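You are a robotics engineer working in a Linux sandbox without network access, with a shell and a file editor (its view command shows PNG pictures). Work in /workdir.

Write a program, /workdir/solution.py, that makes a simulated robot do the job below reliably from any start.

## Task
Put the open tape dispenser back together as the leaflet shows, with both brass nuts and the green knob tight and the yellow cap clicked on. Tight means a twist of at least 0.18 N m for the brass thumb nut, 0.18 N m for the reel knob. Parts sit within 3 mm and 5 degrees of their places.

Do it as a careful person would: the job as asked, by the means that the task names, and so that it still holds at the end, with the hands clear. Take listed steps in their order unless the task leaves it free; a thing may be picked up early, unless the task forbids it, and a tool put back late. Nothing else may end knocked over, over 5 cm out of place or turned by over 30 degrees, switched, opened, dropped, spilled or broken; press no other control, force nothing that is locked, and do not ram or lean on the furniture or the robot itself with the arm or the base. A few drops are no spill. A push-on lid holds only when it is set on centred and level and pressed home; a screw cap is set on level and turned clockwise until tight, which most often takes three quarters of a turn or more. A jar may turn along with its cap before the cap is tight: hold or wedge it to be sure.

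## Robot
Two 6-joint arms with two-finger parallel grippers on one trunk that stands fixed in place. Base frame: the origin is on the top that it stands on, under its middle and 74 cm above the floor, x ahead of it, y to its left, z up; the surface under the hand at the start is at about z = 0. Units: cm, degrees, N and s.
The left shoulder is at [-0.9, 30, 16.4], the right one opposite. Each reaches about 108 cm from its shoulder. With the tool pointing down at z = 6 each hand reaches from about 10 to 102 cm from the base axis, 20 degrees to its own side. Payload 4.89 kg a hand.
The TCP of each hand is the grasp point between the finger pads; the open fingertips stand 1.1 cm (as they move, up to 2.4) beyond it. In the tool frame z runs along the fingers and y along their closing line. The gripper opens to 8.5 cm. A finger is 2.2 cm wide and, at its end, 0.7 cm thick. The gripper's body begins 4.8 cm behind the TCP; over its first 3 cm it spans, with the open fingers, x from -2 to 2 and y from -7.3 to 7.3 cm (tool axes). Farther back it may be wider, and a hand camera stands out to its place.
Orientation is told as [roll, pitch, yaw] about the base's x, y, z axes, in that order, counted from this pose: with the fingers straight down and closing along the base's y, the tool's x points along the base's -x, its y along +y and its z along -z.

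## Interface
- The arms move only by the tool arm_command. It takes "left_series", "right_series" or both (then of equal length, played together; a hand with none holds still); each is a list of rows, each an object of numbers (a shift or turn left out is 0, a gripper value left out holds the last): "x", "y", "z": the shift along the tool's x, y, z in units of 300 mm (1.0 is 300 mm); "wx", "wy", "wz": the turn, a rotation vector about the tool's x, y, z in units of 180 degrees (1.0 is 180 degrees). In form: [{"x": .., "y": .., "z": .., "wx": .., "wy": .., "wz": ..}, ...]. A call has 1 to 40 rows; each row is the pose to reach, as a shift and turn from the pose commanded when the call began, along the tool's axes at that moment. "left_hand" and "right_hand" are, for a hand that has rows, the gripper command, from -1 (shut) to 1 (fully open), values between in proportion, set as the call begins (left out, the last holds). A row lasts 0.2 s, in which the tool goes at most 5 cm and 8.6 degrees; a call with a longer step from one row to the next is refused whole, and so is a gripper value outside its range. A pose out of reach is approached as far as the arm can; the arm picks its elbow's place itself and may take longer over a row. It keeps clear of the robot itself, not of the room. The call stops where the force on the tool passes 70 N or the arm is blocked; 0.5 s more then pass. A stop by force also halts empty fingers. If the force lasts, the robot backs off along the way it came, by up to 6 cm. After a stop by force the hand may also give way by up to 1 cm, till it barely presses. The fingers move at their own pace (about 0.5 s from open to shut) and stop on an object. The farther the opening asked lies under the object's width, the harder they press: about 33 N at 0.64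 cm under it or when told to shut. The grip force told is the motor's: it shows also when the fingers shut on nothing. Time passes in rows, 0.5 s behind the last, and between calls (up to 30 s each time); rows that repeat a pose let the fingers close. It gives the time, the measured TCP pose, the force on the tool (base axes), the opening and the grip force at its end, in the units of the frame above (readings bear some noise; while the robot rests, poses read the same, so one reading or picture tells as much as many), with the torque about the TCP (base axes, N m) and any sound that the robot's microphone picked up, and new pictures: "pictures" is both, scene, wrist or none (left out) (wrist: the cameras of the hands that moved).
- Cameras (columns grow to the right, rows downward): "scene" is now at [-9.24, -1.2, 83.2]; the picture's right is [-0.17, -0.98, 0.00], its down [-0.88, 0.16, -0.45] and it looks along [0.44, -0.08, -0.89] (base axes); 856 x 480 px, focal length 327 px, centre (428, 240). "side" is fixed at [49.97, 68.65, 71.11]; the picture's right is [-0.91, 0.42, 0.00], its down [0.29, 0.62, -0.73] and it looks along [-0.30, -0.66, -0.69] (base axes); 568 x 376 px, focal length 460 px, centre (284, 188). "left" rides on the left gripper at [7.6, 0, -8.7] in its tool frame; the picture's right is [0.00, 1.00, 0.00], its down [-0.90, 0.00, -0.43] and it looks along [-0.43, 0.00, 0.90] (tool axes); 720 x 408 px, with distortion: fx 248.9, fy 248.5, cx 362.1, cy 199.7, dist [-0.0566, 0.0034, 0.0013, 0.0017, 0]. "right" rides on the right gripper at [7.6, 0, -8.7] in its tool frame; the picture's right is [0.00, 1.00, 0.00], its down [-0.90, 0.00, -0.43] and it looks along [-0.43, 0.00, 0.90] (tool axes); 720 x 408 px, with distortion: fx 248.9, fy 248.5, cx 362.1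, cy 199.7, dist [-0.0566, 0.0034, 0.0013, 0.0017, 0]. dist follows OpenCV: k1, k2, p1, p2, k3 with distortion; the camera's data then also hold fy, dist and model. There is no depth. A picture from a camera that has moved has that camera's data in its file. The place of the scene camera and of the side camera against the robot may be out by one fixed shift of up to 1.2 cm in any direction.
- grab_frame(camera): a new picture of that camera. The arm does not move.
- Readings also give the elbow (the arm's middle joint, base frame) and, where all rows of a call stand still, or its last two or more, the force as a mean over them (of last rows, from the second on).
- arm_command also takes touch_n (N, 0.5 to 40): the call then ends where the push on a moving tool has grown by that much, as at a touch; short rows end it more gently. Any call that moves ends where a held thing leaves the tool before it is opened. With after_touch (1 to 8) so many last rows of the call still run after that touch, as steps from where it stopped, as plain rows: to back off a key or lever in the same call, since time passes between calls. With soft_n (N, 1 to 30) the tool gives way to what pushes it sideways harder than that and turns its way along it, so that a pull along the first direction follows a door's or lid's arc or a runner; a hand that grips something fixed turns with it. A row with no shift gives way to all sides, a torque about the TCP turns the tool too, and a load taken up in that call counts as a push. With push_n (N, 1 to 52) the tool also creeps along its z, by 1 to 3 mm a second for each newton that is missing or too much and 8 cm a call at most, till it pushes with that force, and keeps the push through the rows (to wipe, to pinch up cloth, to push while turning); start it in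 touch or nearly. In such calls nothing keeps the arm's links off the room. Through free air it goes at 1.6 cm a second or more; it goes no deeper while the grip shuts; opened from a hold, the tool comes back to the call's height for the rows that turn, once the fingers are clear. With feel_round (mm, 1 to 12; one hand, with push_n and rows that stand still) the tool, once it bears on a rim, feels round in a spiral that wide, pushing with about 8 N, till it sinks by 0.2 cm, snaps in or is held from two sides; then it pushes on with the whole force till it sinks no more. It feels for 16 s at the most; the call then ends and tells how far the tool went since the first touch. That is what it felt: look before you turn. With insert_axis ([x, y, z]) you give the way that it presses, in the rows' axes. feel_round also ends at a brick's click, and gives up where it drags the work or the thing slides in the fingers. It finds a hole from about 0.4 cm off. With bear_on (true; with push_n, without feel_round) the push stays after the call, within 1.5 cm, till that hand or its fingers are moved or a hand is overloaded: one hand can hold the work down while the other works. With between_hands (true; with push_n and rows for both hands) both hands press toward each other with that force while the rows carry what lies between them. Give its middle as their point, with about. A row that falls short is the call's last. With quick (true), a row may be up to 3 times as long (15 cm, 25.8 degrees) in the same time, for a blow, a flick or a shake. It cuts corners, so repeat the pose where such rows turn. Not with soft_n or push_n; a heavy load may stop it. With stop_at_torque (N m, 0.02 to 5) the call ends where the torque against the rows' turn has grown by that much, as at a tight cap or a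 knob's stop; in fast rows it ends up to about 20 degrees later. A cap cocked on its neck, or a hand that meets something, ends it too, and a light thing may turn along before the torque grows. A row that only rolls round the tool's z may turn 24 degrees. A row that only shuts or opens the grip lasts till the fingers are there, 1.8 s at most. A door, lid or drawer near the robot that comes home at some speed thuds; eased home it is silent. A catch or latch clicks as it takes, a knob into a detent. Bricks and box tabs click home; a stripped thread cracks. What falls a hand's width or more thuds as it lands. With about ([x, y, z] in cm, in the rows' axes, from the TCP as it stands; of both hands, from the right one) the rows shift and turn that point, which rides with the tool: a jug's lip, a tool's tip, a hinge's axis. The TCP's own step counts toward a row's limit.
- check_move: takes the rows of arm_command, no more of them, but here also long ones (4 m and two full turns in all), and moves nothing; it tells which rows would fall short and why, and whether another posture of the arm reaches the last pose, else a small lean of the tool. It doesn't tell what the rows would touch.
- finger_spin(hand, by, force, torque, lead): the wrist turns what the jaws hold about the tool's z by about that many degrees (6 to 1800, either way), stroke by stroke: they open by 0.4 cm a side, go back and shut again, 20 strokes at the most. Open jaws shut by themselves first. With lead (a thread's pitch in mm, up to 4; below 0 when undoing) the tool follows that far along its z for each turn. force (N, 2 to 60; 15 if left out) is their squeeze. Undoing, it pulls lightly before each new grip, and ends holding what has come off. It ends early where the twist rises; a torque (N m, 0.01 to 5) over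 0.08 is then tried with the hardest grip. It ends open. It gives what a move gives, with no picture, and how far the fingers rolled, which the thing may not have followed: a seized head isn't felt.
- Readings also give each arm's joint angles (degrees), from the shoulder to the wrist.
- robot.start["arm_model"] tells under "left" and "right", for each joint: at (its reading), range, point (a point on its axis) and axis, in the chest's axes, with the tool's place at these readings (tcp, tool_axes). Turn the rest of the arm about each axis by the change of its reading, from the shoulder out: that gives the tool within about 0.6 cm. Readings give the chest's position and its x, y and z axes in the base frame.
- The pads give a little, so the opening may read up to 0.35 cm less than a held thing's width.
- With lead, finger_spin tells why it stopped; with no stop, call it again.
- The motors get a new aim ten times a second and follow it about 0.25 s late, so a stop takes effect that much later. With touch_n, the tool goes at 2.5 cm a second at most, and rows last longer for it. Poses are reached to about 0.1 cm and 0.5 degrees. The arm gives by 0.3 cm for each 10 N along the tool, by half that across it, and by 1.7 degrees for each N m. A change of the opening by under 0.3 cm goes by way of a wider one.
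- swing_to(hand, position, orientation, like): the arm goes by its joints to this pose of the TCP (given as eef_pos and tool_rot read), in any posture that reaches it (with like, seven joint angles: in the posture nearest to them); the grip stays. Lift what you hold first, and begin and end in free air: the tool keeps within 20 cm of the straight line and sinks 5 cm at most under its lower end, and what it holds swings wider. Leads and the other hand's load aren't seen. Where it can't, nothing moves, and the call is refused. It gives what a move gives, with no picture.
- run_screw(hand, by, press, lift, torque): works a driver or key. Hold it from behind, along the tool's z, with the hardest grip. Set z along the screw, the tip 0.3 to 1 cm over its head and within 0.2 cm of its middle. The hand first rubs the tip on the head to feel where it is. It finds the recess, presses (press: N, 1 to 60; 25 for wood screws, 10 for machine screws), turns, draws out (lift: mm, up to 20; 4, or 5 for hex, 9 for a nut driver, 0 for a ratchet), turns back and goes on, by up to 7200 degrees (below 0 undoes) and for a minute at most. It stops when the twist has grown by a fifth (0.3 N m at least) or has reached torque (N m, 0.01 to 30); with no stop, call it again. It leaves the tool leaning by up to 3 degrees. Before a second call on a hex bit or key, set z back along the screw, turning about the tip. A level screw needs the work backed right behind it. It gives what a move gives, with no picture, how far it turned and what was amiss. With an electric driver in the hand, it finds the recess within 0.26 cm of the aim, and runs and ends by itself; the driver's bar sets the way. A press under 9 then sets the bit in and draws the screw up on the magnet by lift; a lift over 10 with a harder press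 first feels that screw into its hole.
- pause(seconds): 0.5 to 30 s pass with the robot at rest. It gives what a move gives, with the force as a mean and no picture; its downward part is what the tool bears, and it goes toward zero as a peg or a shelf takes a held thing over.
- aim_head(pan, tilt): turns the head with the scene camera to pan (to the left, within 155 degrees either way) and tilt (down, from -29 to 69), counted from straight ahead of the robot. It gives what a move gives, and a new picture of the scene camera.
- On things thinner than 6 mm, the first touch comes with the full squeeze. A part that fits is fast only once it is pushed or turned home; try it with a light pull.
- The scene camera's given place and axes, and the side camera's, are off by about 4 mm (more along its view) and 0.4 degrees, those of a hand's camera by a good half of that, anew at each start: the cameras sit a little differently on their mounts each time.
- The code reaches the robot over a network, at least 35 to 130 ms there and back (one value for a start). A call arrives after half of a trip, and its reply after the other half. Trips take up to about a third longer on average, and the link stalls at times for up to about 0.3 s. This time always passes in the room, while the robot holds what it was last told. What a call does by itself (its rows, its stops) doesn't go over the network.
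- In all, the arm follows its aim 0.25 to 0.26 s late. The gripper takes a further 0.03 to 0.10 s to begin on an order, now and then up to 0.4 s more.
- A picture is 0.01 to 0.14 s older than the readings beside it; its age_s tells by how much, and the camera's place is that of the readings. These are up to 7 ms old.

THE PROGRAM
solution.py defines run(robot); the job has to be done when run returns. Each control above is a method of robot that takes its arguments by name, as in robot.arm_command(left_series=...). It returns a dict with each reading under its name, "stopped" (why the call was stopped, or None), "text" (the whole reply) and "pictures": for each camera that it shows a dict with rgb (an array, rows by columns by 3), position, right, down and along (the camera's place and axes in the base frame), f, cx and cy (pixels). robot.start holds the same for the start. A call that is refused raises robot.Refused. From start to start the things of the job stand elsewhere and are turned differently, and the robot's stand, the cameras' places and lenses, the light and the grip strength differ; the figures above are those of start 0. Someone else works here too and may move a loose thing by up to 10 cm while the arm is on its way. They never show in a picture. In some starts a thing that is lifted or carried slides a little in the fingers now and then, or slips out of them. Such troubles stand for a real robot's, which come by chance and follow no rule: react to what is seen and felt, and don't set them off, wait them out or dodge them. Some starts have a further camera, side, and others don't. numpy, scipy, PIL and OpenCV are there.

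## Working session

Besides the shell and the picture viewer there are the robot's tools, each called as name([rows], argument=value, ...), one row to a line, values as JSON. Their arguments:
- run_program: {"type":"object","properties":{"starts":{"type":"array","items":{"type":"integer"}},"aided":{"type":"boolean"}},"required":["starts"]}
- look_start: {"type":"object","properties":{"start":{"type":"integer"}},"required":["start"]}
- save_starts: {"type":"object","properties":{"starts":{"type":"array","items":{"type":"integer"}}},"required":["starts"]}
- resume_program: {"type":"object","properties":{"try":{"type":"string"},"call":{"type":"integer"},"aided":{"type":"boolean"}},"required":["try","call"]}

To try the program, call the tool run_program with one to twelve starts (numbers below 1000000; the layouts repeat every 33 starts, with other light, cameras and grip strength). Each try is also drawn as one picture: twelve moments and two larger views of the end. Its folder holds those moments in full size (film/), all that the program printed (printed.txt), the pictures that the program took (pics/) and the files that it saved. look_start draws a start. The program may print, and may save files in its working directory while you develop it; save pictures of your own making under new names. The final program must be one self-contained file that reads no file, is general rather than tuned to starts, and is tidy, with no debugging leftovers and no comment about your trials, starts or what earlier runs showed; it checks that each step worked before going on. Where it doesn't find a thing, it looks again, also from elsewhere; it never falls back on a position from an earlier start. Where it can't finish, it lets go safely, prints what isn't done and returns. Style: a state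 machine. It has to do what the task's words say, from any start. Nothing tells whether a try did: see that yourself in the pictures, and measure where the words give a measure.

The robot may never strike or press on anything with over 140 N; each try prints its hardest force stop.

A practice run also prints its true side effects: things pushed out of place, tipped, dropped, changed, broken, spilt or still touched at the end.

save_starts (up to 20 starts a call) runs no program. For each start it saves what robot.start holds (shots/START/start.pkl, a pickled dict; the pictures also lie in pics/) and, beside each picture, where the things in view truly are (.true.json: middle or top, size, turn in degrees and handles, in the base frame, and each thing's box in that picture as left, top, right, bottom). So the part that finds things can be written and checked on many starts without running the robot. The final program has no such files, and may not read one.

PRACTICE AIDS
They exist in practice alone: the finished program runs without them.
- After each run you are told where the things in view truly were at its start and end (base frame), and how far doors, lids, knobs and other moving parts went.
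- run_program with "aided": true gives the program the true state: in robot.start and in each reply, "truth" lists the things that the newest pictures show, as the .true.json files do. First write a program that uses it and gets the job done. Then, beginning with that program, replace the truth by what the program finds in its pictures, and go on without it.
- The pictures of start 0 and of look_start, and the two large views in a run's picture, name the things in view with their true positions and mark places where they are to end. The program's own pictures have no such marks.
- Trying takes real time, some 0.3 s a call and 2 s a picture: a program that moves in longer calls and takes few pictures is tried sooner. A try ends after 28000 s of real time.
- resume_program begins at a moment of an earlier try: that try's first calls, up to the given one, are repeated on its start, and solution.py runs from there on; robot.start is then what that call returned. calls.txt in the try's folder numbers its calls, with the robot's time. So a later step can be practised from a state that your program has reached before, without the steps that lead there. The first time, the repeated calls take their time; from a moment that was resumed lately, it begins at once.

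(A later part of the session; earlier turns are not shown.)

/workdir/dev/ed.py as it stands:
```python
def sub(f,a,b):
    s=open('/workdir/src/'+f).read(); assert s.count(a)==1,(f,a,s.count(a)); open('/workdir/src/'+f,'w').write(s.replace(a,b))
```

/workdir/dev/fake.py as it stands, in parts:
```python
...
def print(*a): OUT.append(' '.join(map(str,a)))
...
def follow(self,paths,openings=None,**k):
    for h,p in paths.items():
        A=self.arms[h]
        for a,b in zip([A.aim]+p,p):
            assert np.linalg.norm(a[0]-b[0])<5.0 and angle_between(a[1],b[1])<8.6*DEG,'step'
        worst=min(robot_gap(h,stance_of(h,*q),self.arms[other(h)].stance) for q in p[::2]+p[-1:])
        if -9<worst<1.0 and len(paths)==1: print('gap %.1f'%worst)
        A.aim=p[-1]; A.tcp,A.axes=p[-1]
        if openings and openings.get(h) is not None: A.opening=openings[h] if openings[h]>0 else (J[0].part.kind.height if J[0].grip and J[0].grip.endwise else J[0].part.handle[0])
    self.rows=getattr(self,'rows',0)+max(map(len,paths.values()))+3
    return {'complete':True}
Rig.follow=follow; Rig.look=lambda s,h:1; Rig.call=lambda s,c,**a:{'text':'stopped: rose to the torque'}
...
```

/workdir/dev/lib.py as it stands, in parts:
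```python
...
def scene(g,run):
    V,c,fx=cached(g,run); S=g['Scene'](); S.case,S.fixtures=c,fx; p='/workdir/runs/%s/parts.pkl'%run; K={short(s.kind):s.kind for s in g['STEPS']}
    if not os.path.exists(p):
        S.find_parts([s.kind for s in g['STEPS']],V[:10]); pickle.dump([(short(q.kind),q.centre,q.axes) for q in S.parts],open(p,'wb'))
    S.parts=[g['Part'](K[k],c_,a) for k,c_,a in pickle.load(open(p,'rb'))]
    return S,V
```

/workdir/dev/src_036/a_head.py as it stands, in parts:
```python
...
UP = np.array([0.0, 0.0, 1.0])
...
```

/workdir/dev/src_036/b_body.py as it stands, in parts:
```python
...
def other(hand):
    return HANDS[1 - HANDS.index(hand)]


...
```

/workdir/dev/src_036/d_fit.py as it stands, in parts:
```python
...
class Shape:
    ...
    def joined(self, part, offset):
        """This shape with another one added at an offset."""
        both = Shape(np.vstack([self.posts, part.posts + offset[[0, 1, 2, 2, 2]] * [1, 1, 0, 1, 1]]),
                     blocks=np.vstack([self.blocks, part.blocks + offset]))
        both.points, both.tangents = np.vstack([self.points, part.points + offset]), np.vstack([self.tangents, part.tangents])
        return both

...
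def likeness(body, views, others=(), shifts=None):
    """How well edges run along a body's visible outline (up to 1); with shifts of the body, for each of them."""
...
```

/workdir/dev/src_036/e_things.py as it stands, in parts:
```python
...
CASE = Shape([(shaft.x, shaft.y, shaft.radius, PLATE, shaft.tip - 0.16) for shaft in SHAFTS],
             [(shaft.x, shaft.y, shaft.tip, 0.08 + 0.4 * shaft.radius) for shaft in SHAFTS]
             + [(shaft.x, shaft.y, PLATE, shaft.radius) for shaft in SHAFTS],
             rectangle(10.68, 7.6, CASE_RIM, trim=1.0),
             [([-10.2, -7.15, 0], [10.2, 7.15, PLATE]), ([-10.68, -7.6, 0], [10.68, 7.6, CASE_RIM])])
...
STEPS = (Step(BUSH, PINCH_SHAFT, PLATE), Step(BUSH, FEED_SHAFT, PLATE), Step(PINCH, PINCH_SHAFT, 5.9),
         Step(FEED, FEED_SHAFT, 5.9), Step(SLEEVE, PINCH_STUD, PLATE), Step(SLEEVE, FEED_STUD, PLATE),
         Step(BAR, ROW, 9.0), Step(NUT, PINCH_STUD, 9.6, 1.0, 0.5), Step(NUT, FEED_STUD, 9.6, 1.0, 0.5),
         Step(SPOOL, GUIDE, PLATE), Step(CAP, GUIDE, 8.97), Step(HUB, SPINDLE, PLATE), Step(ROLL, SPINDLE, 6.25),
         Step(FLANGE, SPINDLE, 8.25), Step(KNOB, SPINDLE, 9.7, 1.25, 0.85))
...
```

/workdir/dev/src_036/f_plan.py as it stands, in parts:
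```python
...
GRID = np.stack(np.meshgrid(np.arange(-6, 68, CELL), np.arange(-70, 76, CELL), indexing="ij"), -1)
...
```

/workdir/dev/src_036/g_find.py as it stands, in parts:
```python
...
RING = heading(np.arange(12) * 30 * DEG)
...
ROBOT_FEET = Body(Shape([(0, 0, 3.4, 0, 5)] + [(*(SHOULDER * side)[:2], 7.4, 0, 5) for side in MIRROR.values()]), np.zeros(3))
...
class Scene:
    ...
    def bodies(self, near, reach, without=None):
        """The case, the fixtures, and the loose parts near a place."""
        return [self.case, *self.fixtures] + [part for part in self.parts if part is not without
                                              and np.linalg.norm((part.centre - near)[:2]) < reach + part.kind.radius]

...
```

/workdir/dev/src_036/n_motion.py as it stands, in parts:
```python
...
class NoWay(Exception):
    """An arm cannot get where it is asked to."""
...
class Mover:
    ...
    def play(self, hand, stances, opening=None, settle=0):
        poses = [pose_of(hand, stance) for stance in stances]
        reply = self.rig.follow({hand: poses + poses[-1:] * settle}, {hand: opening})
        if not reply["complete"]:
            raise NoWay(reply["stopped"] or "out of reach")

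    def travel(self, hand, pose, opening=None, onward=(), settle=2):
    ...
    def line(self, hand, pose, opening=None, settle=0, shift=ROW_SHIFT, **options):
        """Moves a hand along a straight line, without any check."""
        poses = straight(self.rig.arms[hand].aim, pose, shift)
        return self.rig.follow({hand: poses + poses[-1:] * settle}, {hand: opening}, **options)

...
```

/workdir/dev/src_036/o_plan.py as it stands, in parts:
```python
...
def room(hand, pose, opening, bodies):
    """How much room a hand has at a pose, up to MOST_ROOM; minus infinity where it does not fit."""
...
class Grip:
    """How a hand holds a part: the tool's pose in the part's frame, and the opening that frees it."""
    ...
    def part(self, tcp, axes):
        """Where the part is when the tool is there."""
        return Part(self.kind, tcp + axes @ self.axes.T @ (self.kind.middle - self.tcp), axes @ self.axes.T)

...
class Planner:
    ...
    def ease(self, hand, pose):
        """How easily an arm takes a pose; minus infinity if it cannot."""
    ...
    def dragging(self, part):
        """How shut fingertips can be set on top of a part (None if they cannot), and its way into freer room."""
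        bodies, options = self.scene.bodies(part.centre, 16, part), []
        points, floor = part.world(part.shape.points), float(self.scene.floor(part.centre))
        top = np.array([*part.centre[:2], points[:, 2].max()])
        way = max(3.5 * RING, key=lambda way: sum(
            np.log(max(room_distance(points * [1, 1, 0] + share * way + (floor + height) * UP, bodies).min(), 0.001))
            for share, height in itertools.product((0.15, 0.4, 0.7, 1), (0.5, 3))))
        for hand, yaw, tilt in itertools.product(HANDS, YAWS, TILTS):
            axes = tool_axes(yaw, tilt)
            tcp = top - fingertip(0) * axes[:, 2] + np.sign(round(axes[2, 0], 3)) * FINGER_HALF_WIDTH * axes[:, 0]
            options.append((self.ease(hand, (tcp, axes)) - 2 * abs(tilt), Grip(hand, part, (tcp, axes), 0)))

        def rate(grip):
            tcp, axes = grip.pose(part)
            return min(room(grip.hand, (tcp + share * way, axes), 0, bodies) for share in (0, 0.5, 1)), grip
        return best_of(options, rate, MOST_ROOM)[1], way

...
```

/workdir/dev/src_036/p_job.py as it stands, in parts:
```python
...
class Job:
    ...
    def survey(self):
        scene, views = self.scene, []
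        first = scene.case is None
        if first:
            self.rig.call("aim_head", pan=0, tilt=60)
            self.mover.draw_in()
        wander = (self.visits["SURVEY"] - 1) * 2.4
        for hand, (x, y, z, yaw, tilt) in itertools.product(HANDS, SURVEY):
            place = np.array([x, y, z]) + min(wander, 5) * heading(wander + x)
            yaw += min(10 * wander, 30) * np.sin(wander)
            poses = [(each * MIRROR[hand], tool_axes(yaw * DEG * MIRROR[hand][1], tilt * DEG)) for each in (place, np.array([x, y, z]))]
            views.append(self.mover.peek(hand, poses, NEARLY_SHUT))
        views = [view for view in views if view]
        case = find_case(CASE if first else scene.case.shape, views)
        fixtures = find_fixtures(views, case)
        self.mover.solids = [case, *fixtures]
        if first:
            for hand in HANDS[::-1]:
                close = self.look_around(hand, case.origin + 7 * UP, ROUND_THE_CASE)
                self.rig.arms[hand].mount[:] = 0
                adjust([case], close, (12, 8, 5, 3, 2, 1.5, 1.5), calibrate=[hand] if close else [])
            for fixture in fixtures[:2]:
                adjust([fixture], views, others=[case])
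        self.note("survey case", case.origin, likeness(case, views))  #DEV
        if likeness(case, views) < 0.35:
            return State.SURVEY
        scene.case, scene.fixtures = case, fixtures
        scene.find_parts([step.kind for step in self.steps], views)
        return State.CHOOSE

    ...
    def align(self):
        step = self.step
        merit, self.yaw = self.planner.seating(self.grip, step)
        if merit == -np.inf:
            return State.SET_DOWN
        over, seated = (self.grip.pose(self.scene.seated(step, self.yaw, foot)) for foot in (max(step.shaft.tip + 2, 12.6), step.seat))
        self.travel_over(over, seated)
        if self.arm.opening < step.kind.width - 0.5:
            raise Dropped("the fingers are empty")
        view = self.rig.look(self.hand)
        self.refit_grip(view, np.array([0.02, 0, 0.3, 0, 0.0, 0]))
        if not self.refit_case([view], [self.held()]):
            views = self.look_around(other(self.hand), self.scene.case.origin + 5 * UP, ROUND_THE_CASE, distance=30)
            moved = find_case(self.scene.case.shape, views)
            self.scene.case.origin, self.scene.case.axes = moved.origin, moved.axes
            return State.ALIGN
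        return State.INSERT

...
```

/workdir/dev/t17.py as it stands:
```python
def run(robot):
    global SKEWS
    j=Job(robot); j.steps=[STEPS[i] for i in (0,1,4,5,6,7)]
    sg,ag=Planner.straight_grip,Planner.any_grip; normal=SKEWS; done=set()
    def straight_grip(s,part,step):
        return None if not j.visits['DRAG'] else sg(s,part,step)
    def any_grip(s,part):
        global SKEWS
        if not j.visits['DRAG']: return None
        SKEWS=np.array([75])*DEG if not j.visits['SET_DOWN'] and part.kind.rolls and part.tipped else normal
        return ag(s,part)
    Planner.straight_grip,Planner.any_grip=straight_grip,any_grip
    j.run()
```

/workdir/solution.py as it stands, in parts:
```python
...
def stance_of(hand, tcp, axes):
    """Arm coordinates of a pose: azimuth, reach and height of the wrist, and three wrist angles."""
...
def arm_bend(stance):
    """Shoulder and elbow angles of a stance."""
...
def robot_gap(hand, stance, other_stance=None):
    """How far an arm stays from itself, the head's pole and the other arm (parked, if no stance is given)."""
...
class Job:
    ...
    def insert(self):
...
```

```bash
cd /workdir; cat src/f_plan.py src/d_fit.py src/b_body.py
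```

```text
# ---------------------------------------------------------------- the bench from above

CELL = 0.25
GRID = np.stack(np.meshgrid(np.arange(-6, 68, CELL), np.arange(-70, 76, CELL), indexing="ij"), -1)


def peaks(image, apart, count):
    """The cells of the highest local maxima of a plan."""
    rows, columns = np.nonzero(image == ndimage.maximum_filter(image, 2 * int(apart / CELL) + 1))
    best = np.argsort(-image[rows, columns])[:count]
    return list(zip(rows[best], columns[best]))


def mean_over(image, points, weights=1.0):
    """For each cell of a plan, the weighted mean of the plan at these offsets from it."""
    half = int(np.abs(points[:, :2]).max() / CELL) + 4
    kernel = np.zeros((2 * half + 1, 2 * half + 1), np.float32)
    np.add.at(kernel, tuple(np.rint(points[:, :2].T / CELL).astype(int) + half), weights / len(points))
    kernel = cv2.GaussianBlur(kernel, (0, 0), 0.5 + half / 70)
    return cv2.filter2D(image.astype(np.float32), -1, kernel, borderType=cv2.BORDER_CONSTANT)


class Plan:
    """The views laid over one another at a height: what lies at that height is sharp, and glare is outvoted."""

    def __init__(self, views, height):
        points = np.dstack([GRID, np.broadcast_to(height, GRID.shape[:2])])
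        layers = np.full((len(views), *GRID.shape[:2], 3), 999, np.float32)
        grain = np.zeros(GRID.shape, np.float32)
        for layer, view in zip(layers, views):
            offsets = points - view.place
            steep = np.hypot(offsets[..., 0], offsets[..., 1]) < -1.4 * offsets[..., 2]
            pixels = view.project(points[steep])
            layer[steep] = np.where(view.sees(pixels)[:, None], view.sample(pixels), 999)
            grain += edge_directions(layer) * (ndimage.maximum_filter(layer[..., 0], 3) < 999)[..., None]
        self.count = (layers[..., 0] < 999).sum(0)
        self.grain = grain / (self.count[..., None] + 0.5).astype(np.float32)
        middle = np.stack([np.maximum(self.count - 1, 0) // 2, self.count // 2])[..., None]
        self.colour = np.take_along_axis(np.sort(layers, axis=0), middle, 0).mean(0) * (self.count > 0)[..., None]

    def match(self, shape, level, yaws=(0.0,)):
        """For each cell, how well a shape's edges near its own height `level` fit there at best, and at which yaw."""
        flat = (np.abs(shape.points[:, 2] - level) < 0.35) & (np.abs(shape.tangents[:, 2]) < 0.1)
        scores = []
        for yaw in yaws:
            points, tangents = (each[flat] @ turn(yaw * UP).T for each in (shape.points, shape.tangents))
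            normals = doubled_angle(tangents[:, :2] * [1, -1])
            scores.append(sum(mean_over(self.grain[..., k], points, normals[:, k]) for k in range(2)))
        return np.max(scores, axis=0), np.take(yaws, np.argmax(scores, axis=0))
# ---------------------------------------------------------------- fitting shapes to pictures

def outside(excess):
    """The distance from a solid, given by how far a point lies beyond it in each of its directions."""
    excess = np.asarray(excess)
    return np.sqrt((np.maximum(excess, 0) ** 2).sum(0)) + np.minimum(excess.max(0), 0)


class Shape:
    """A thing in its own frame.

    Its bulk is posts (x, y, radius, foot, top) and blocks (low corner, high corner);
    its edges are the posts' sides, level circles (x, y, z, radius) and lines (start, end).
    """

    def __init__(self, posts=(), circles=(), lines=(), blocks=(), spacing=0.3):
        self.posts, self.blocks = np.reshape(posts, (-1, 5)), np.reshape(blocks, (-1, 2, 3))
        self.spacing = spacing
        points, tangents = [np.zeros((0, 3))], [np.zeros((0, 3))]
        for x, y, z, radius in circles:
            angles = np.linspace(0, 2 * np.pi, int(np.clip(2 * np.pi * radius / spacing, 12, 48)), endpoint=False)
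            points.append([x, y, z] + radius * heading(angles))
            tangents.append(heading(angles + np.pi / 2))
        for start, end in np.reshape(lines, (-1, 2, 3)):
            points.append(self._spread(start, end))
            tangents.append(np.tile(unit(end - start), (len(points[-1]), 1)))
        self.points, self.tangents = np.vstack(points), np.vstack(tangents)

    def _spread(self, start, end):
        count = int(np.clip(np.linalg.norm(end - start) / self.spacing, 1, 20))
        return start + (end - start) * (np.arange(count)[:, None] + 0.5) / count

    def joined(self, part, offset):
        """This shape with another one added at an offset."""
        both = Shape(np.vstack([self.posts, part.posts + offset[[0, 1, 2, 2, 2]] * [1, 1, 0, 1, 1]]),
                     blocks=np.vstack([self.blocks, part.blocks + offset]))
        both.points, both.tangents = np.vstack([self.points, part.points + offset]), np.vstack([self.tangents, part.tangents])
        return both

    def distance(self, points, limit):
        """How far each point is from the bulk, below 0 inside it; beyond the limit, only a lower bound."""
        x, y, radius, foot, top = self.posts.T
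        corners = np.vstack([*self.blocks, np.c_[x - radius, y - radius, foot], np.c_[x + radius, y + radius, top]])
        distance = outside(np.maximum(corners.min(0) - points, points - corners.max(0)).T)
        close = distance < limit
        if close.any():
            near = points[close].T[:, :, None]
            round_ones = outside([np.hypot(near[0] - x, near[1] - y) - radius, np.maximum(near[2] - top, foot - near[2])])
            square_ones = outside(np.maximum(self.blocks[:, 0].T[:, None] - near, near - self.blocks[:, 1].T[:, None]))
            distance[close] = np.hstack([round_ones, square_ones]).min(1)
        return distance

    def hides(self, points, eye):
        """Which of these points the bulk covers from the eye."""
        ray = np.where(np.abs(eye - points) < 1e-6, 1e-6, eye - points)
        faces = np.sort([(self.blocks[:, :1] + 0.03 - points) / ray, (self.blocks[:, 1:] - 0.03 - points) / ray], axis=0)
        boxed = faces[0].max(2).clip(0) < faces[1].min(2).clip(None, 1)
        x, y, radius, foot, top = self.posts.T[:, :, None]
        ends = np.sort([(foot + 0.03 - points[:, 2]) / ray[:, 2], (top - 0.03 - points[:, 2]) / ray[:, 2]], axis=0).clip(0, 1)
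        dx, dy = points[:, 0] - x, points[:, 1] - y
        nearest = np.clip(-(dx * ray[:, 0] + dy * ray[:, 1]) / np.maximum((ray[:, :2] ** 2).sum(1), 1e-9), *ends)
        inside = np.hypot(dx + nearest * ray[:, 0], dy + nearest * ray[:, 1]) < radius - 0.03
        return (inside & (ends[1] > ends[0])).any(0) | boxed.any(0)

    def outline(self, eye):
        """Points on the edges that show from the eye, and the edges' directions there."""
        points, tangents = [self.points], [self.tangents]
        for x, y, radius, foot, top in self.posts:
            away = np.hypot(eye[0] - x, eye[1] - y)
            if away > 1.5 * radius and top - foot > 0.5:
                sides = heading(np.arctan2(eye[1] - y, eye[0] - x) + np.arccos(radius / away) * np.array([1, -1]))
                for side in radius * sides:
                    points.append(self._spread(side + [x, y, foot], side + [x, y, top]))
                    tangents.append(np.tile(UP, (len(points[-1]), 1)))
        points, tangents = np.vstack(points), np.vstack(tangents)
        seen = ~self.hides(points, eye)
        return points[seen], tangents[seen]


class Body:
    """A shape at a place. `slack` tells how far a fit may shift and turn it along its own axes."""

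    def __init__(self, shape, origin, axes=np.eye(3), slack=(1, 1, 0, 0, 0, 0)):
        self.shape, self.origin, self.axes = shape, np.array(origin, float), np.array(axes, float)
        self.slack = np.array(slack, float)

    def local(self, points):
        return (points - self.origin) @ self.axes

    def world(self, points):
        return self.origin + np.asarray(points) @ self.axes.T

    def distance(self, points, limit=10.0):
        return self.shape.distance(self.local(points), limit)

    def hides(self, points, eye):
        return self.shape.hides(self.local(points), self.local(eye))

    def edges(self, view, others=()):
        """The points of its outline that a view can see, with their pixels and the edges' normals there."""
        points, tangents = self.shape.outline(self.local(view.place))
        points, tangents = self.world(points), tangents @ self.axes.T
        pixels = view.project(points)
        along = view.project(points + 0.05 * tangents) - pixels
        seen = view.sees(pixels) & (np.linalg.norm(along, axis=1) > 0.06)
        for other in others:
            if other is not self:
                seen &= ~other.hides(points, view.place)
        return points[seen], pixels[seen], unit(along[seen, ::-1] * [1, -1])


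def nearest_edges(view, pixels, normals, reach):
    """How far along each normal the picture has an edge, and how distinct that is (0 to 1)."""
    steps = np.arange(-reach - 1, reach + 1.1, 0.5)
    line = pixels[:, None] + steps[:, None] * normals[:, None]
    aside = 0.5 * normals[:, None, ::-1] * [1, -1]
    profile = (view.sample(line + aside) + view.sample(line - aside)) / 2
    slope, steps = np.linalg.norm(profile[:, 2:] - profile[:, :-2], axis=2), steps[1:-1]
    inner = slope[:, 1:-1]
    peaks = (inner >= slope[:, 2:]) * (inner > slope[:, :-2]) * inner * np.exp(-1.4 * (steps[1:-1] / reach) ** 2)
    best, each = peaks.argmax(1) + 1, np.arange(len(pixels))
    before, peak, after = slope[each, best - 1], slope[each, best], slope[each, best + 1]
    offset = steps[best] + np.clip(0.25 * (before - after) / np.minimum(before - 2 * peak + after, -1e-6), -0.5, 0.5)
    return offset, (peaks.max(1) > 0) * peak ** 2 / (peak ** 2 + 10.0 ** 2)


MOUNT_SLACK = np.array([0.3, 0.3, 0.5, 0.3 * DEG, 0.3 * DEG, 0.3 * DEG])


def adjust(bodies, views, reaches=(4, 3, 2, 1.5, 1.5), others=(), calibrate=()):
    """Moves the bodies, and the camera mounts of the hands in `calibrate`, till the outlines lie on edges."""
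    slack = np.concatenate([body.slack for body in bodies] + [MOUNT_SLACK] * len(calibrate))
    mounts = [next(view.mount for view in views if view.hand == hand) for hand in calibrate]
    moved = np.concatenate([np.zeros(6 * len(bodies)), *mounts]) / np.maximum(slack, 1e-9)
    for reach in reaches:
        blocks, misses, weights = [], [], []
        for (index, body), view in itertools.product(enumerate(bodies), views):
            points, pixels, normals = body.edges(view, others)
            if len(points) < 6:
                continue
            miss, weight = nearest_edges(view, pixels, normals, reach)
            shift = ((view.project(points[:, None] + 0.01 * np.eye(3)) - pixels[:, None]) * normals[:, None]).sum(2) / 0.01
            block = np.zeros((len(points), len(slack)))
            block[:, 6 * index:6 * index + 6] = np.hstack([shift @ body.axes,
                                                           np.cross(points - body.origin, shift) @ body.axes])
            if view.hand in calibrate:
                first = 6 * (len(bodies) + calibrate.index(view.hand))
                block[:, first:first + 6] = -np.hstack([shift @ view.given_axes,
                                                        np.cross(points - view.place, shift) @ view.given_axes])
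            blocks.append(block * slack), misses.append(miss), weights.append(weight)
        if not blocks:
            return
        block, miss, weight = np.vstack(blocks), np.concatenate(misses), np.concatenate(weights)
        step = np.zeros(len(slack))
        for scale in np.geomspace(reach, max(reach / 5, 0.35), 4):
            robust = weight / (1 + ((miss - block @ step) / scale) ** 2)
            step = np.linalg.solve(block.T @ (block * robust[:, None]) + np.eye(len(slack)),
                                   block.T @ (robust * miss) - moved)
        moved += step
        changes = (step * slack).reshape(-1, 6)
        for body, change in zip(bodies, changes):
            body.origin, body.axes = body.world(change[:3]), body.axes @ turn(change[3:])
        for mount, change in zip(mounts, changes[len(bodies):]):
            mount += change


def likeness(body, views, others=(), shifts=None):
    """How well edges run along a body's visible outline (up to 1); with shifts of the body, for each of them."""
    tried = np.zeros((1, 3)) if shifts is None else shifts
    total, count = np.zeros(len(tried)), 5
    for view in views:
        points, pixels, normals = body.edges(view, others)
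        if len(points):
            gradient = (view.project(points[:, None] + 0.1 * np.eye(3)) - pixels[:, None]) / 0.1
            shifted = pixels + np.tensordot(tried, gradient, (1, 1))
            total += (view.sample(shifted, view.grain) * doubled_angle(normals)).sum((1, 2))
            count += len(points)
    return total[0] / count if shifts is None else total / count


def exactness(body, views, others=()):
    """The share of a body's visible outline that has an edge within less than a pixel."""
    total, count = 0.0, 5
    for view in views:
        points, pixels, normals = body.edges(view, others)
        if len(points):
            miss, weight = nearest_edges(view, pixels, normals, 2)
            total, count = total + weight @ np.exp(-1.4 * miss ** 2), count + len(points)
    return total / count


def snap(body, views, shifts, others=()):
    """Moves a body by the best of these shifts and returns its likeness there."""
    scores = likeness(body, views, others, shifts)
    body.origin = body.origin + shifts[scores.argmax()]
    return scores.max()


def level_shifts(reach, step):
    steps = np.arange(-reach, reach + step / 2, step)
    return np.array([(x, y, 0) for x in steps for y in steps if np.hypot(x, y) < 1.1 * reach])
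# ---------------------------------------------------------------- the robot's shape

HANDS = ("left", "right")
MIRROR = {"left": np.array([1.0, 1, 1]), "right": np.array([1.0, -1, 1])}
POINTING_DOWN = np.diag([-1.0, 1, -1])
SHOULDER = np.array([6.0, 42.0, 16.4])
UPPER_ARM, FOREARM, WRIST_OFFSET, WRIST_LINK, WRIST_TO_TCP = 42.5, 39.2, 13.35, 10.0, 24.2
FULL_OPENING = 8.5
CAMERA_PLACE = np.array([7.6, 0.0, -8.7])


def other(hand):
    return HANDS[1 - HANDS.index(hand)]


def tool_axes(yaw, tilt=0.0):
    """Tool axes; a positive tilt leans the fingers away from the camera's side."""
    return turn(yaw * UP) @ turn([0, -tilt, 0]) @ POINTING_DOWN


def fingertip(opening):
    """How far the fingertips stand beyond the TCP."""
    return np.sqrt(5.75 ** 2 - (opening / 2 - 0.57) ** 2) - 3.3


def stance_of(hand, tcp, axes):
    """Arm coordinates of a pose: azimuth, reach and height of the wrist, and three wrist angles."""
    x, z = axes[:, 0] * MIRROR[hand], axes[:, 2] * MIRROR[hand]
    wrist = tcp * MIRROR[hand] - WRIST_TO_TCP * z - SHOULDER
    reach = np.sqrt(max(wrist[0] ** 2 + wrist[1] ** 2 - WRIST_OFFSET ** 2, 1.0))
    azimuth = np.arctan2(wrist[1], wrist[0]) + np.arctan2(WRIST_OFFSET, reach)
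    ahead, aside = heading(azimuth), heading(azimuth + np.pi / 2)
    pitch = np.pi / 2 - np.arctan2(z @ ahead, -z[2])
    link = np.sin(pitch) * ahead + np.cos(pitch) * UP
    roll = np.arctan2(np.cross(z, link) @ x, -link @ x)
    return np.array([azimuth, reach, wrist[2], pitch, np.arcsin(np.clip(z @ aside, -1, 1)), roll])


def pose_of(hand, stance):
    azimuth, reach, height, pitch, lean, roll = stance
    ahead, aside = heading(azimuth), heading(azimuth + np.pi / 2)
    link = np.sin(pitch) * ahead + np.cos(pitch) * UP
    z = np.cos(lean) * (np.cos(pitch) * ahead - np.sin(pitch) * UP) + np.sin(lean) * aside
    x = np.sin(roll) * np.cross(z, link) - np.cos(roll) * link
    tcp = SHOULDER + reach * ahead - WRIST_OFFSET * aside + height * UP + WRIST_TO_TCP * z
    x, z = x * MIRROR[hand], z * MIRROR[hand]
    return tcp * MIRROR[hand], np.stack([x, np.cross(z, x), z], 1)


def arm_bend(stance):
    """Shoulder and elbow angles of a stance."""
    _, reach, height, pitch = stance[:4]
    out, up = reach - WRIST_LINK * np.sin(pitch), height - WRIST_LINK * np.cos(pitch)
    cosine = (out ** 2 + up ** 2 - UPPER_ARM ** 2 - FOREARM ** 2) / (2 * UPPER_ARM * FOREARM)
    elbow = np.arccos(np.clip(cosine, -1, 1))
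    return np.arctan2(out, up) - np.arctan2(FOREARM * np.sin(elbow), UPPER_ARM + FOREARM * np.cos(elbow)), elbow


def in_range(stance):
    shoulder, elbow = arm_bend(stance)
    return (22 * DEG < elbow < 155 * DEG and shoulder > -85 * DEG and abs(stance[0]) < 165 * DEG
            and abs(stance[4]) < 62 * DEG and abs(stance[5]) < 168 * DEG)


def rod(a, b, radius, count):
    """A row of balls (x, y, z, radius) from a to b."""
    a, b = np.array([[*a, radius], [*b, radius]])
    return a + (b - a) * (np.arange(count) / (count - 1))[:, None]


HAND_BALLS = np.array([[0, 0, 0.8, 1.7], [0, 1.8, -2, 2.2], [0, -1.8, -2, 2.2], [0, 3.8, -5.5, 2.8],
                       [0, -3.8, -5.5, 2.8], [0, 0, -9, 4.6], [0, 0, -14, 4.2], [0, 0, -19, 4.0],
                       [8.0, 0, -9.8, 3.0], [-4.2, 0, -8.8, 2.4]])
HEAD_POLE = np.vstack([[[0, 0, 1.5, 3.4], [0, 0, 4.6, 3.4]], rod([-9, 0, 9], [-1, 0, 9], 2.5, 4),
                       rod([-2, 0, 10], [-19, 0, 85], 1.6, 26)])


def arm_balls(hand, stance):
    """Balls that cover an arm, in three groups: foot and upper arm, forearm, wrist and hand."""
    azimuth, reach, height, pitch = stance[:4]
    ahead, aside = heading(azimuth), heading(azimuth + np.pi / 2)
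    shoulder = arm_bend(stance)[0]
    elbow = SHOULDER + UPPER_ARM * (np.sin(shoulder) * ahead + np.cos(shoulder) * UP)
    wrist = SHOULDER + reach * ahead + height * UP
    knuckle = wrist - WRIST_LINK * (np.sin(pitch) * ahead + np.cos(pitch) * UP)
    upper = np.vstack([[[*SHOULDER[:2], 0, 7.8]], rod(SHOULDER - 11 * UP, SHOULDER + 2 * UP, 6.4, 4),
                       rod(SHOULDER - 5 * aside, SHOULDER - 15.5 * aside, 6.6, 4),
                       rod(SHOULDER - 13.8 * aside, elbow - 13.8 * aside, 5.4, 10),
                       rod(elbow - 15.5 * aside, elbow - 2 * aside, 6.6, 4)])
    fore = np.vstack([rod(elbow - 0.7 * aside, knuckle - 0.7 * aside, 4.4, 10),
                      rod(knuckle + 2 * aside, knuckle - 9 * aside, 4.4, 4)])
    lower = rod(knuckle - WRIST_OFFSET * aside, wrist - WRIST_OFFSET * aside, 4.6, 3)
    for group in (upper, fore, lower):
        group[:, :3] *= MIRROR[hand]
    tcp, axes = pose_of(hand, stance)
    gripper = np.column_stack([tcp + HAND_BALLS[:, :3] @ axes.T, HAND_BALLS[:, 3]])
    return upper, fore, np.vstack([lower, gripper])


def gap(a, b):
    """The least distance between two sets of balls."""
    return (cdist(a[:, :3], b[:, :3]) - a[:, 3:] - b[:, 3]).min()


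def gripper_boxes(opening):
    """Boxes (low corner, high corner) in tool axes that cover the fingers, then the rest of the hand."""
    inner, tip = opening / 2, fingertip(opening)
    finger = [([-1.1, inner, tip - 3.8], [1.1, inner + 0.75, tip]),
              ([-1.1, inner, tip - 3.8], [1.1, inner + 1.1, tip - 1.7]),
              ([-1.3, inner, tip - 4.5], [1.3, inner + 1.9, tip - 3.3]),
              ([-1.3, inner, tip - 6.0], [1.3, inner + 3.1, tip - 4.0]),
              ([-2.0, inner, tip - 6.0], [2.0, inner + 1.4, tip - 3.9]),
              ([-2.0, min(inner, 2.0), -9.3], [2.0, max(6.3, inner + 3.1), tip - 6.0])]
    boxes = finger + [([lo[0], -hi[1], lo[2]], [hi[0], -lo[1], hi[2]]) for lo, hi in finger]
    boxes += [([-3.8, -3.8, -20], [3.8, 3.8, -6.3]), ([-5.8, -2.2, -11], [-3.8, 2.2, -6.8]),
              ([3.8, -2.2, -12.5], [10.2, 2.2, -7.6])]
    return np.array(boxes, float)
```

```bash
cd /workdir; cat src/c_view.py; grep -h -o "would meet[^;]*\|out of reach, approached as far as the arm can: row [0-9]* ([^;]*" runs/0[23]*/log.txt | sed 's/row [0-9]*//g' | sort | uniq -c; grep -l "out of reach" runs/0[23]*/log.txt
```

```text
# ---------------------------------------------------------------- pictures

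def edge_directions(colour):
    """For each pixel the doubled angle of its edge's normal, as a vector that is longer where it is distinct."""
    across, down = (cv2.Sobel(colour, cv2.CV_32F, *order, scale=1 / 8) for order in ((1, 0), (0, 1)))
    doubled = np.stack([(across ** 2 - down ** 2).sum(2), 2 * (across * down).sum(2)], -1)
    floor = 5.0 ** 2 + (0.03 * colour.sum(2)) ** 2 / 3
    return doubled / ((across ** 2 + down ** 2).sum(2) + floor)[..., None]


def doubled_angle(normals):
    return np.stack([normals[..., 0] ** 2 - normals[..., 1] ** 2, 2 * normals[..., 0] * normals[..., 1]], -1)


class View:
    """One picture of a hand camera. `mount` is that camera's shared correction: shift and turn."""

    def __init__(self, hand, picture, mount, opening, robot_balls):
        self.hand, self.mount, self.rgb = hand, mount, picture["rgb"]
        self.given_place = np.array(picture["position"], float)
        axes = np.stack([picture["right"], picture["down"], picture["along"]], 1)
        self.given_axes = Rotation.from_matrix(axes).as_matrix()
        self.focal = np.array([picture["f"], picture.get("fy", picture["f"])])
        self.centre = np.array([picture["cx"], picture["cy"]])
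        self.dist = np.array(picture.get("dist", np.zeros(5)))
        self.size = np.array(self.rgb.shape[1::-1])
        self.colour = cv2.GaussianBlur(self.rgb.astype(np.float32), (0, 0), 0.6)
        self.clear = self._unblocked(opening, robot_balls)
        self.grain = edge_directions(self.colour) * self.clear[..., None]

    def unmasked(self):
        """The same view with nothing left out, for what lies between the fingers."""
        whole = copy.copy(self)
        whole.clear, whole.grain = np.ones_like(self.clear), edge_directions(self.colour)
        whole.clear[[0, -1]] = whole.clear[:, [0, -1]] = False
        return whole

    def frame(self):
        return self.given_place + self.given_axes @ self.mount[:3], self.given_axes @ turn(self.mount[3:])

    @property
    def place(self):
        return self.frame()[0]

    def _pixels(self, local):
        depth = np.maximum(local[..., 2], 0.5)
        x, y = local[..., 0] / depth, local[..., 1] / depth
        k1, k2, p1, p2, k3 = self.dist
        r2 = np.minimum(x * x + y * y, 6.0)
        radial = 1 + r2 * (k1 + r2 * (k2 + r2 * k3))
        bent = np.stack([x * radial + 2 * p1 * x * y + p2 * (r2 + 2 * x * x),
                         y * radial + 2 * p2 * x * y + p1 * (r2 + 2 * y * y)], -1)
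        return np.where(local[..., 2:] > 0.5, bent * self.focal + self.centre, -1000.0)

    def project(self, points):
        place, axes = self.frame()
        return self._pixels((points - place) @ axes)

    def rays(self, pixels):
        matrix = np.array([[self.focal[0], 0, self.centre[0]], [0, self.focal[1], self.centre[1]], [0, 0, 1]])
        flat = cv2.undistortPointsIter(np.array(pixels, float).reshape(-1, 1, 2), matrix, self.dist, None, None,
                                       (cv2.TERM_CRITERIA_COUNT, 20, 0))[:, 0]
        return unit(np.column_stack([flat, np.ones(len(flat))])) @ self.frame()[1].T

    def _unblocked(self, opening, robot_balls):
        """Mask of the pixels that neither the gripper nor an arm covers."""
        blocked = np.zeros(self.rgb.shape[:2], np.uint8)
        to_camera = np.array([[0, 1, 0], [-0.903, 0, -0.43], [-0.43, 0, 0.903]])
        corners = np.indices((2, 2, 2)).reshape(3, -1).T
        for low, high in gripper_boxes(opening)[:-2]:
            low[2] = max(low[2], -9.0)
            local = (low + corners * (high - low) - CAMERA_PLACE) @ to_camera.T
            cv2.fillConvexPoly(blocked, cv2.convexHull(self._pixels(local).astype(np.int32)), 1)
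        blocked = cv2.dilate(blocked, np.ones((13, 13), np.uint8))
        coarse = np.stack(np.meshgrid(np.arange(2, self.size[0], 4), np.arange(2, self.size[1], 4)), -1)
        offsets, rays = robot_balls[:, :3] - self.given_place, self.rays(coarse)
        along = rays @ offsets.T
        half_chord = np.sqrt(np.maximum((robot_balls[:, 3] + 0.3) ** 2 + along ** 2 - (offsets ** 2).sum(1), 0))
        entry_height = self.given_place[2] + (along - half_chord) * rays[:, 2:]
        hit = ((along > 0) & (half_chord > 0) & (entry_height > 4)).any(1)
        blocked |= cv2.resize(hit.reshape(coarse.shape[:2]).astype(np.uint8), tuple(self.size))
        blocked[:3] = blocked[-3:] = blocked[:, :3] = blocked[:, -3:] = 1
        return blocked == 0

    def sees(self, pixels):
        column, row = np.moveaxis(np.clip(np.rint(pixels), 0, self.size - 1).astype(int), -1, 0)
        return self.clear[row, column]

    def sample(self, pixels, image=None):
        """Interpolated values of an image (the colours, if none is given) at these pixels."""
        image = self.colour if image is None else image
        flat = pixels.astype(np.float32).reshape(-1, 2)
        padded = np.vstack([flat, np.zeros((-len(flat) % 256, 2), np.float32)]).reshape(-1, 256, 2)
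        values = cv2.remap(image, padded, None, cv2.INTER_LINEAR, borderMode=cv2.BORDER_REPLICATE)
        return values.reshape(-1, *image.shape[2:])[:len(flat)].reshape(*pixels.shape[:-1], *image.shape[2:])


      7 out of reach, approached as far as the arm can:  (: joint 6 at its end (1 is at the shoulder)
     38 out of reach, approached as far as the arm can:  (: the arm would meet the other arm
    144 out of reach, approached as far as the arm can:  (: the arm would meet the robot's body
runs/026_start19/log.txt
runs/026_start3/log.txt
runs/026_start30/log.txt
runs/027_start18/log.txt
runs/027_start30/log.txt
runs/029_start18/log.txt
runs/029_start19/log.txt
runs/029_start26/log.txt
runs/030_start92/log.txt
runs/031_start74/log.txt
runs/031_start90/log.txt
runs/035_start137/log.txt
runs/035_start140/log.txt
runs/037_start150/log.txt
```

```bash
cd /workdir; for r in 029_start18 029_start19 029_start26 030_start92 031_start74 031_start90 035_start137 035_start140; do echo == $r $(grep -c "out of reach" runs/$r/log.txt); grep -B1 -A1 -m1 "out of reach" runs/$r/log.txt | sed 's/ F\[.*g[0-9]* / /; s/hand out of reach, approached as far as the arm can//' | cut -c1-230; done; python - <<'E'
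import sys; sys.path.insert(0,'dev')
from lib import *
import solution as S
for tcp,rot in (([16.66,34.21,3.33],[0.2,46.1,-44.9]),([14.94,34.23,3.36],[0.3,46,-44.8])):
    ax=S.Rotation.from_euler('xyz',rot,degrees=True).as_matrix()@S.POINTING_DOWN
    st=S.stance_of('left',np.array(tcp),ax); print(st,[round(S.robot_gap('left',st+[0,0,r,0,0,0]),2) for r in (0,2,4,7,14)], np.degrees(S.arm_bend(st)))
E
```

```text
== 029_start18 1
## 99 222 GRASP feed roller on the feed shaft
  223.2 l n2 {'left_hand': -0.12} -> [19.46 43.79  6.67] [-0.5, 39.9, -24.2] ["left : row 1 (row 1: the arm would meet the robot's body; short by 0.6 cm and 0.0 degrees)"]
  225.2 l n2 {'touch_n': 5} -> [19.46 43.86  3.51] [-0.5, 39.9, -24.2] 
== 029_start19 1
view 32 left true [39.6, 50.8, 1.5] tilt 0 off(tool) [-1.2   5.1   0.21]
  214.3 l n27 {'left_hand': -0.86} -> [31.81 52.25 19.48] [-4.1, 23.5, 118.4] ['left : row 21 (row 21: the arm would meet the other arm; short by 0.1 cm and 3.0 degrees)']
  215.9 l n5 {'left_hand': -0.86} -> [34.46 55.28 16.29] [-0.3, 24.9, 99.6] 
== 029_start26 18
  1736.4 l n2 {'left_hand': 0.26} -> [ 21.08 -41.42   4.59] [0.2, 0.1, -115.2] 
  1737.3 l n2 {'touch_n': 5} -> [ 21.07 -41.44   4.45] [0.2, 0.1, -115.2] ["left : row 1 (row 1: the arm would meet the robot's body; short by 1.6 cm and 0.0 degrees)"]
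  1738.7 l n4 {'left_hand': 0.26} -> [ 21.07 -41.44   4.46] [0.2, 0.1, -115.2] 
== 030_start92 1
  943.5 l n2 {'left_hand': 0.26} -> [ 20.87 -41.28   4.55] [-0.2, 0.0, -114.6] 
  944.2 l n2 {'touch_n': 5} -> [ 20.86 -41.29   4.43] [-0.2, 0.0, -114.6] ["left : row 1 (row 1: the arm would meet the robot's body; short by 1.7 cm and 0.0 degrees)"]
  945.6 l n4 {'left_hand': 0.26} -> [ 20.86 -41.29   4.44] [-0.2, 0.0, -114.6] 
== 031_start74 2
## 178 490 GRASP thumb nut on the feed-side stud
  491.6 r n2 {'right_hand': -0.07} -> [ 7.97 27.54  5.38] [0.3, 0.1, 47.2] ["right : row 1 (row 1: the arm would meet the robot's body; short by 1.0 cm and 0.0 degrees)"]
  492.5 r n2 {'touch_n': 5} -> [ 7.85 27.59  4.57] [0.2, 0.1, 47.2] ["right : row 1 (row 1: the arm would meet the robot's body; short by 1.7 cm and 0.0 degrees)"]
== 031_start90 1
  991.1 l n2 {'left_hand': 0.26} -> [ 17.89 -32.81   4.9 ] [0.0, 0.5, -90.0] 
  991.9 l n2 {'touch_n': 5} -> [ 17.88 -32.8    4.9 ] [0.0, 0.5, -90.0] ["left : row 1 (row 1: the arm would meet the robot's body; short by 2.1 cm and 0.0 degrees)"]
  993.2 l n4 {'left_hand': 0.26} -> [ 17.88 -32.8    4.9 ] [0.0, 0.5, -90.0] 
== 035_start137 2
  333.5 r n17 {} -> [ 44.41 -67.2   34.33] [0.2, 0.0, -50.1] 
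  339.0 l n26 {'left_hand': 0.26} -> [18.98 44.69  8.46] [-0.4, 39.8, -13.5] ["left : row 24 (row 24: the arm would meet the robot's body; short by 0.3 cm and 0.0 degrees)"]
Trouble in approach, with 12 steps to go: out of reach
== 035_start140 2
## 191 516 GRASP thumb nut on the feed-side stud
  517.5 r n2 {'right_hand': -0.07} -> [ 7.76 27.53  5.34] [0.0, -0.2, 48.0] ["right : row 1 (row 1: the arm would meet the robot's body; short by 0.9 cm and 0.0 degrees)"]
  518.5 r n2 {'touch_n': 5} -> [ 7.77 27.54  4.48] [0.0, -0.2, 48.0] ["right : row 1 (row 1: the arm would meet the robot's body; short by 1.5 cm and 0.0 degrees)"]
[-0.268 27.476  3.71   2.305  0.366 -0.375] [np.float64(3.44), np.float64(4.01), np.float64(4.49), np.float64(4.53), np.float64(3.57)] [ -3.468 148.225]
[-0.285 26.008  3.771  2.307  0.355 -0.361] [np.float64(2.11), np.float64(2.57), np.float64(2.98), np.float64(3.17), np.float64(1.97)] [ -5.855 150.047]
```

```bash
cd /workdir; python - <<'E'
import sys; sys.path.insert(0,'dev'); from ed import sub
sub('n_motion.py' if False else 'src/n_motion.py','''        if not reply["complete"]:
            raise NoWay(reply["stopped"] or "out of reach")
''','''        if "(row 1: the arm would meet" in reply["text"]:
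            self.back_off(hand)
        if not reply["complete"]:
            raise NoWay(reply["stopped"] or "out of reach")

    def back_off(self, hand):
        """Gently shifts a hand whose arm has come too near the robot to where it has more room."""
        (tcp, axes), idle = self.rig.arms[hand].aim, self.rig.arms[other(hand)].stance
        poses = [(tcp + 2 * way + 0.5 * UP, axes) for way in RING]
        self.line(hand, max(poses, key=lambda pose: robot_gap(hand, stance_of(hand, *pose), idle)), shift=0.5, touch_n=5)
''')
E
cat dev/ed.py; grep -n "back_off" src/*.py
```

```text
def sub(f,a,b):
    s=open('/workdir/src/'+f).read(); assert s.count(a)==1,(f,a,s.count(a)); open('/workdir/src/'+f,'w').write(s.replace(a,b))Traceback (most recent call last):
  File "<stdin>", line 2, in <module>
  File "/workdir/dev/ed.py", line 2, in sub
    s=open('/workdir/src/'+f).read(); assert s.count(a)==1,(f,a,s.count(a)); open('/workdir/src/'+f,'w').write(s.replace(a,b))
      ~~~~^^^^^^^^^^^^^^^^^^^
FileNotFoundError: [Errno 2] No such file or directory: '/workdir/src/src/n_motion.py'
```

```bash
cd /workdir; python - <<'E'
import sys; sys.path.insert(0,'dev'); from ed import sub
sub('n_motion.py','''        if not reply["complete"]:
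            raise NoWay(reply["stopped"] or "out of reach")
''','''        if "(row 1: the arm would meet" in reply["text"]:
            self.back_off(hand)
        if not reply["complete"]:
            raise NoWay(reply["stopped"] or "out of reach")

    def back_off(self, hand):
        """Gently shifts a hand whose arm has come too near the robot to where it has more room."""
        (tcp, axes), idle = self.rig.arms[hand].aim, self.rig.arms[other(hand)].stance
        poses = [(tcp + 2 * way + 0.5 * UP, axes) for way in RING]
        self.line(hand, max(poses, key=lambda pose: robot_gap(hand, stance_of(hand, *pose), idle)), shift=0.5, touch_n=5)
''')
sub('f_plan.py','np.full((len(views), *GRID','np.full((max(len(views), 1), *GRID')
sub('o_plan.py','''        bodies, options = self.scene.bodies(part.centre, 16, part), []
        points, floor''','''        bodies, options = [ROBOT_FEET, *self.scene.bodies(part.centre, 16, part)], []
        points, floor''')
sub('o_plan.py','''            options.append((self.ease(hand, (tcp, axes)) - 2 * abs(tilt), Grip(hand, part, (tcp, axes), 0)))''','''            ease = min(self.ease(hand, (place, axes)) for place in (tcp, tcp + way))
            options.append((ease - 2 * abs(tilt), Grip(hand, part, (tcp, axes), 0)))''')
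sub('p_job.py','''        views = [view for view in views if view]
        case = find_case''','''        views = [view for view in views if view]
        if len(views) < 4:
            raise NoWay("too few views of the bench")
        case = find_case''')
sub('p_job.py','''            self.scene.case.origin, self.scene.case.axes = moved.origin, moved.axes
''','''            if likeness(moved, views) > likeness(self.scene.case, views):
                self.scene.case.origin, self.scene.case.axes = moved.origin, moved.axes
''')
E
sed -i "s/return {'complete':True}/return {'complete':True,'text':''}/" dev/fake.py
sed -n 90,97p runs/037_start150/calls.txt
cat > /tmp/done.py <<'E'
for _st in STEPS[:1]: CASE=CASE.joined(_st.kind.shape, np.array([_st.shaft.x, _st.shaft.y, _st.seat]))
E
sed -i 's/for i in (0,1,4,5,6,7)/for i in (1,4,5,6,7)/' dev/t17.py; dev/build.sh dev/rec.py /tmp/done.py dev/t17.py
```

```text
90 196.8 s arm_command
91 199.9 s arm_command
92 202.1 s arm_command
93 203.4 s arm_command
94 204.2 s arm_command
95 205.5 s arm_command
96 206.3 s arm_command
97 207.1 s arm_command
1874 solution.py
```

resume_program(try="037_start150", call=95, aided=true)

```text
start 150: the program ran to its end; ended at 1057 s after 395 calls; force stops 0; side effects: none; picture: runs/038_start150/film.png
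truly, at the start (base frame, cm): open dispenser case middle [32.8, -1.5, 5.6], turned 82.0 degrees; pillar sleeve middle [45.1, 27.6, 2.0], turned 18.0 degrees; brass bush middle [48.4, 23.8, 0.5], turned 35.0 degrees; pillar sleeve middle [28.8, 41.5, 0.7], turned -176.0 degrees; ribbed feed roller middle [18.2, 44.4, 1.5], turned -166.0 degrees; rubber pinch roller middle [35.8, 22.2, 2.3], turned 48.0 degrees; bridge bar middle [40.7, 27.0, 2.3], turned 0.0 degrees; guide spool middle [46.9, 8.6, 2.0], turned 4.0 degrees; reel hub middle [36.2, -19.5, 2.3], turned -89.0 degrees; small tape roll middle [40.2, -32.6, 1.0], turned 106.0 degrees; reel flange middle [25.8, -32.4, 0.8], turned 27.0 degrees; brass thumb nut middle [28.5, 25.2, 1.6], turned 169.0 degrees; brass thumb nut middle [13.5, 25.2, 0.8], turned 43.0 degrees; shaft cap middle [13.1, -9.4, 0.7], turned 178.0 degrees; reel knob middle [16.9, -1.3, 0.8], turned 162.0 degrees; dispenser leaflet middle [62.9, 0.3, 13.3], turned -85.0 degrees
truly, at the end (base frame, cm): open dispenser case middle [32.8, -1.4, 5.6], turned 81.0 degrees; brass bush middle [14.8, 35.2, 0.5], turned 64.0 degrees; pillar sleeve middle [45.1, 27.6, 2.0], turned 18.0 degrees; brass bush middle [30.4, -9.0, 5.5], turned 14.0 degrees; pillar sleeve middle [28.8, 41.5, 0.7], turned -176.0 degrees; ribbed feed roller middle [18.2, 44.4, 1.5], turned -166.0 degrees; rubber pinch roller middle [35.8, 22.2, 2.3], turned 48.0 degrees; bridge bar middle [40.7, 27.0, 2.3], turned 0.0 degrees; guide spool middle [46.9, 8.6, 2.0], turned 4.0 degrees; reel hub middle [36.2, -19.5, 2.3], turned -89.0 degrees; small tape roll middle [40.2, -32.6, 1.0], turned 106.0 degrees; reel flange middle [25.8, -32.4, 0.8], turned 27.0 degrees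; brass thumb nut middle [28.5, 25.2, 1.6], turned 169.0 degrees; brass thumb nut middle [13.5, 25.2, 0.8], turned 43.0 degrees; shaft cap middle [16.0, -7.8, 0.7], turned 148.0 degrees; reel knob middle [16.9, -1.3, 0.8], turned 162.0 degrees
No room to grip the bush.
No room to grip the bush.
Giving up: set_down was tried too often.
Not done: bush on the feed shaft; sleeve on the pinch-side stud; sleeve on the feed-side stud; bridge bar on the row of shafts; thumb nut on the pinch-side stud
```

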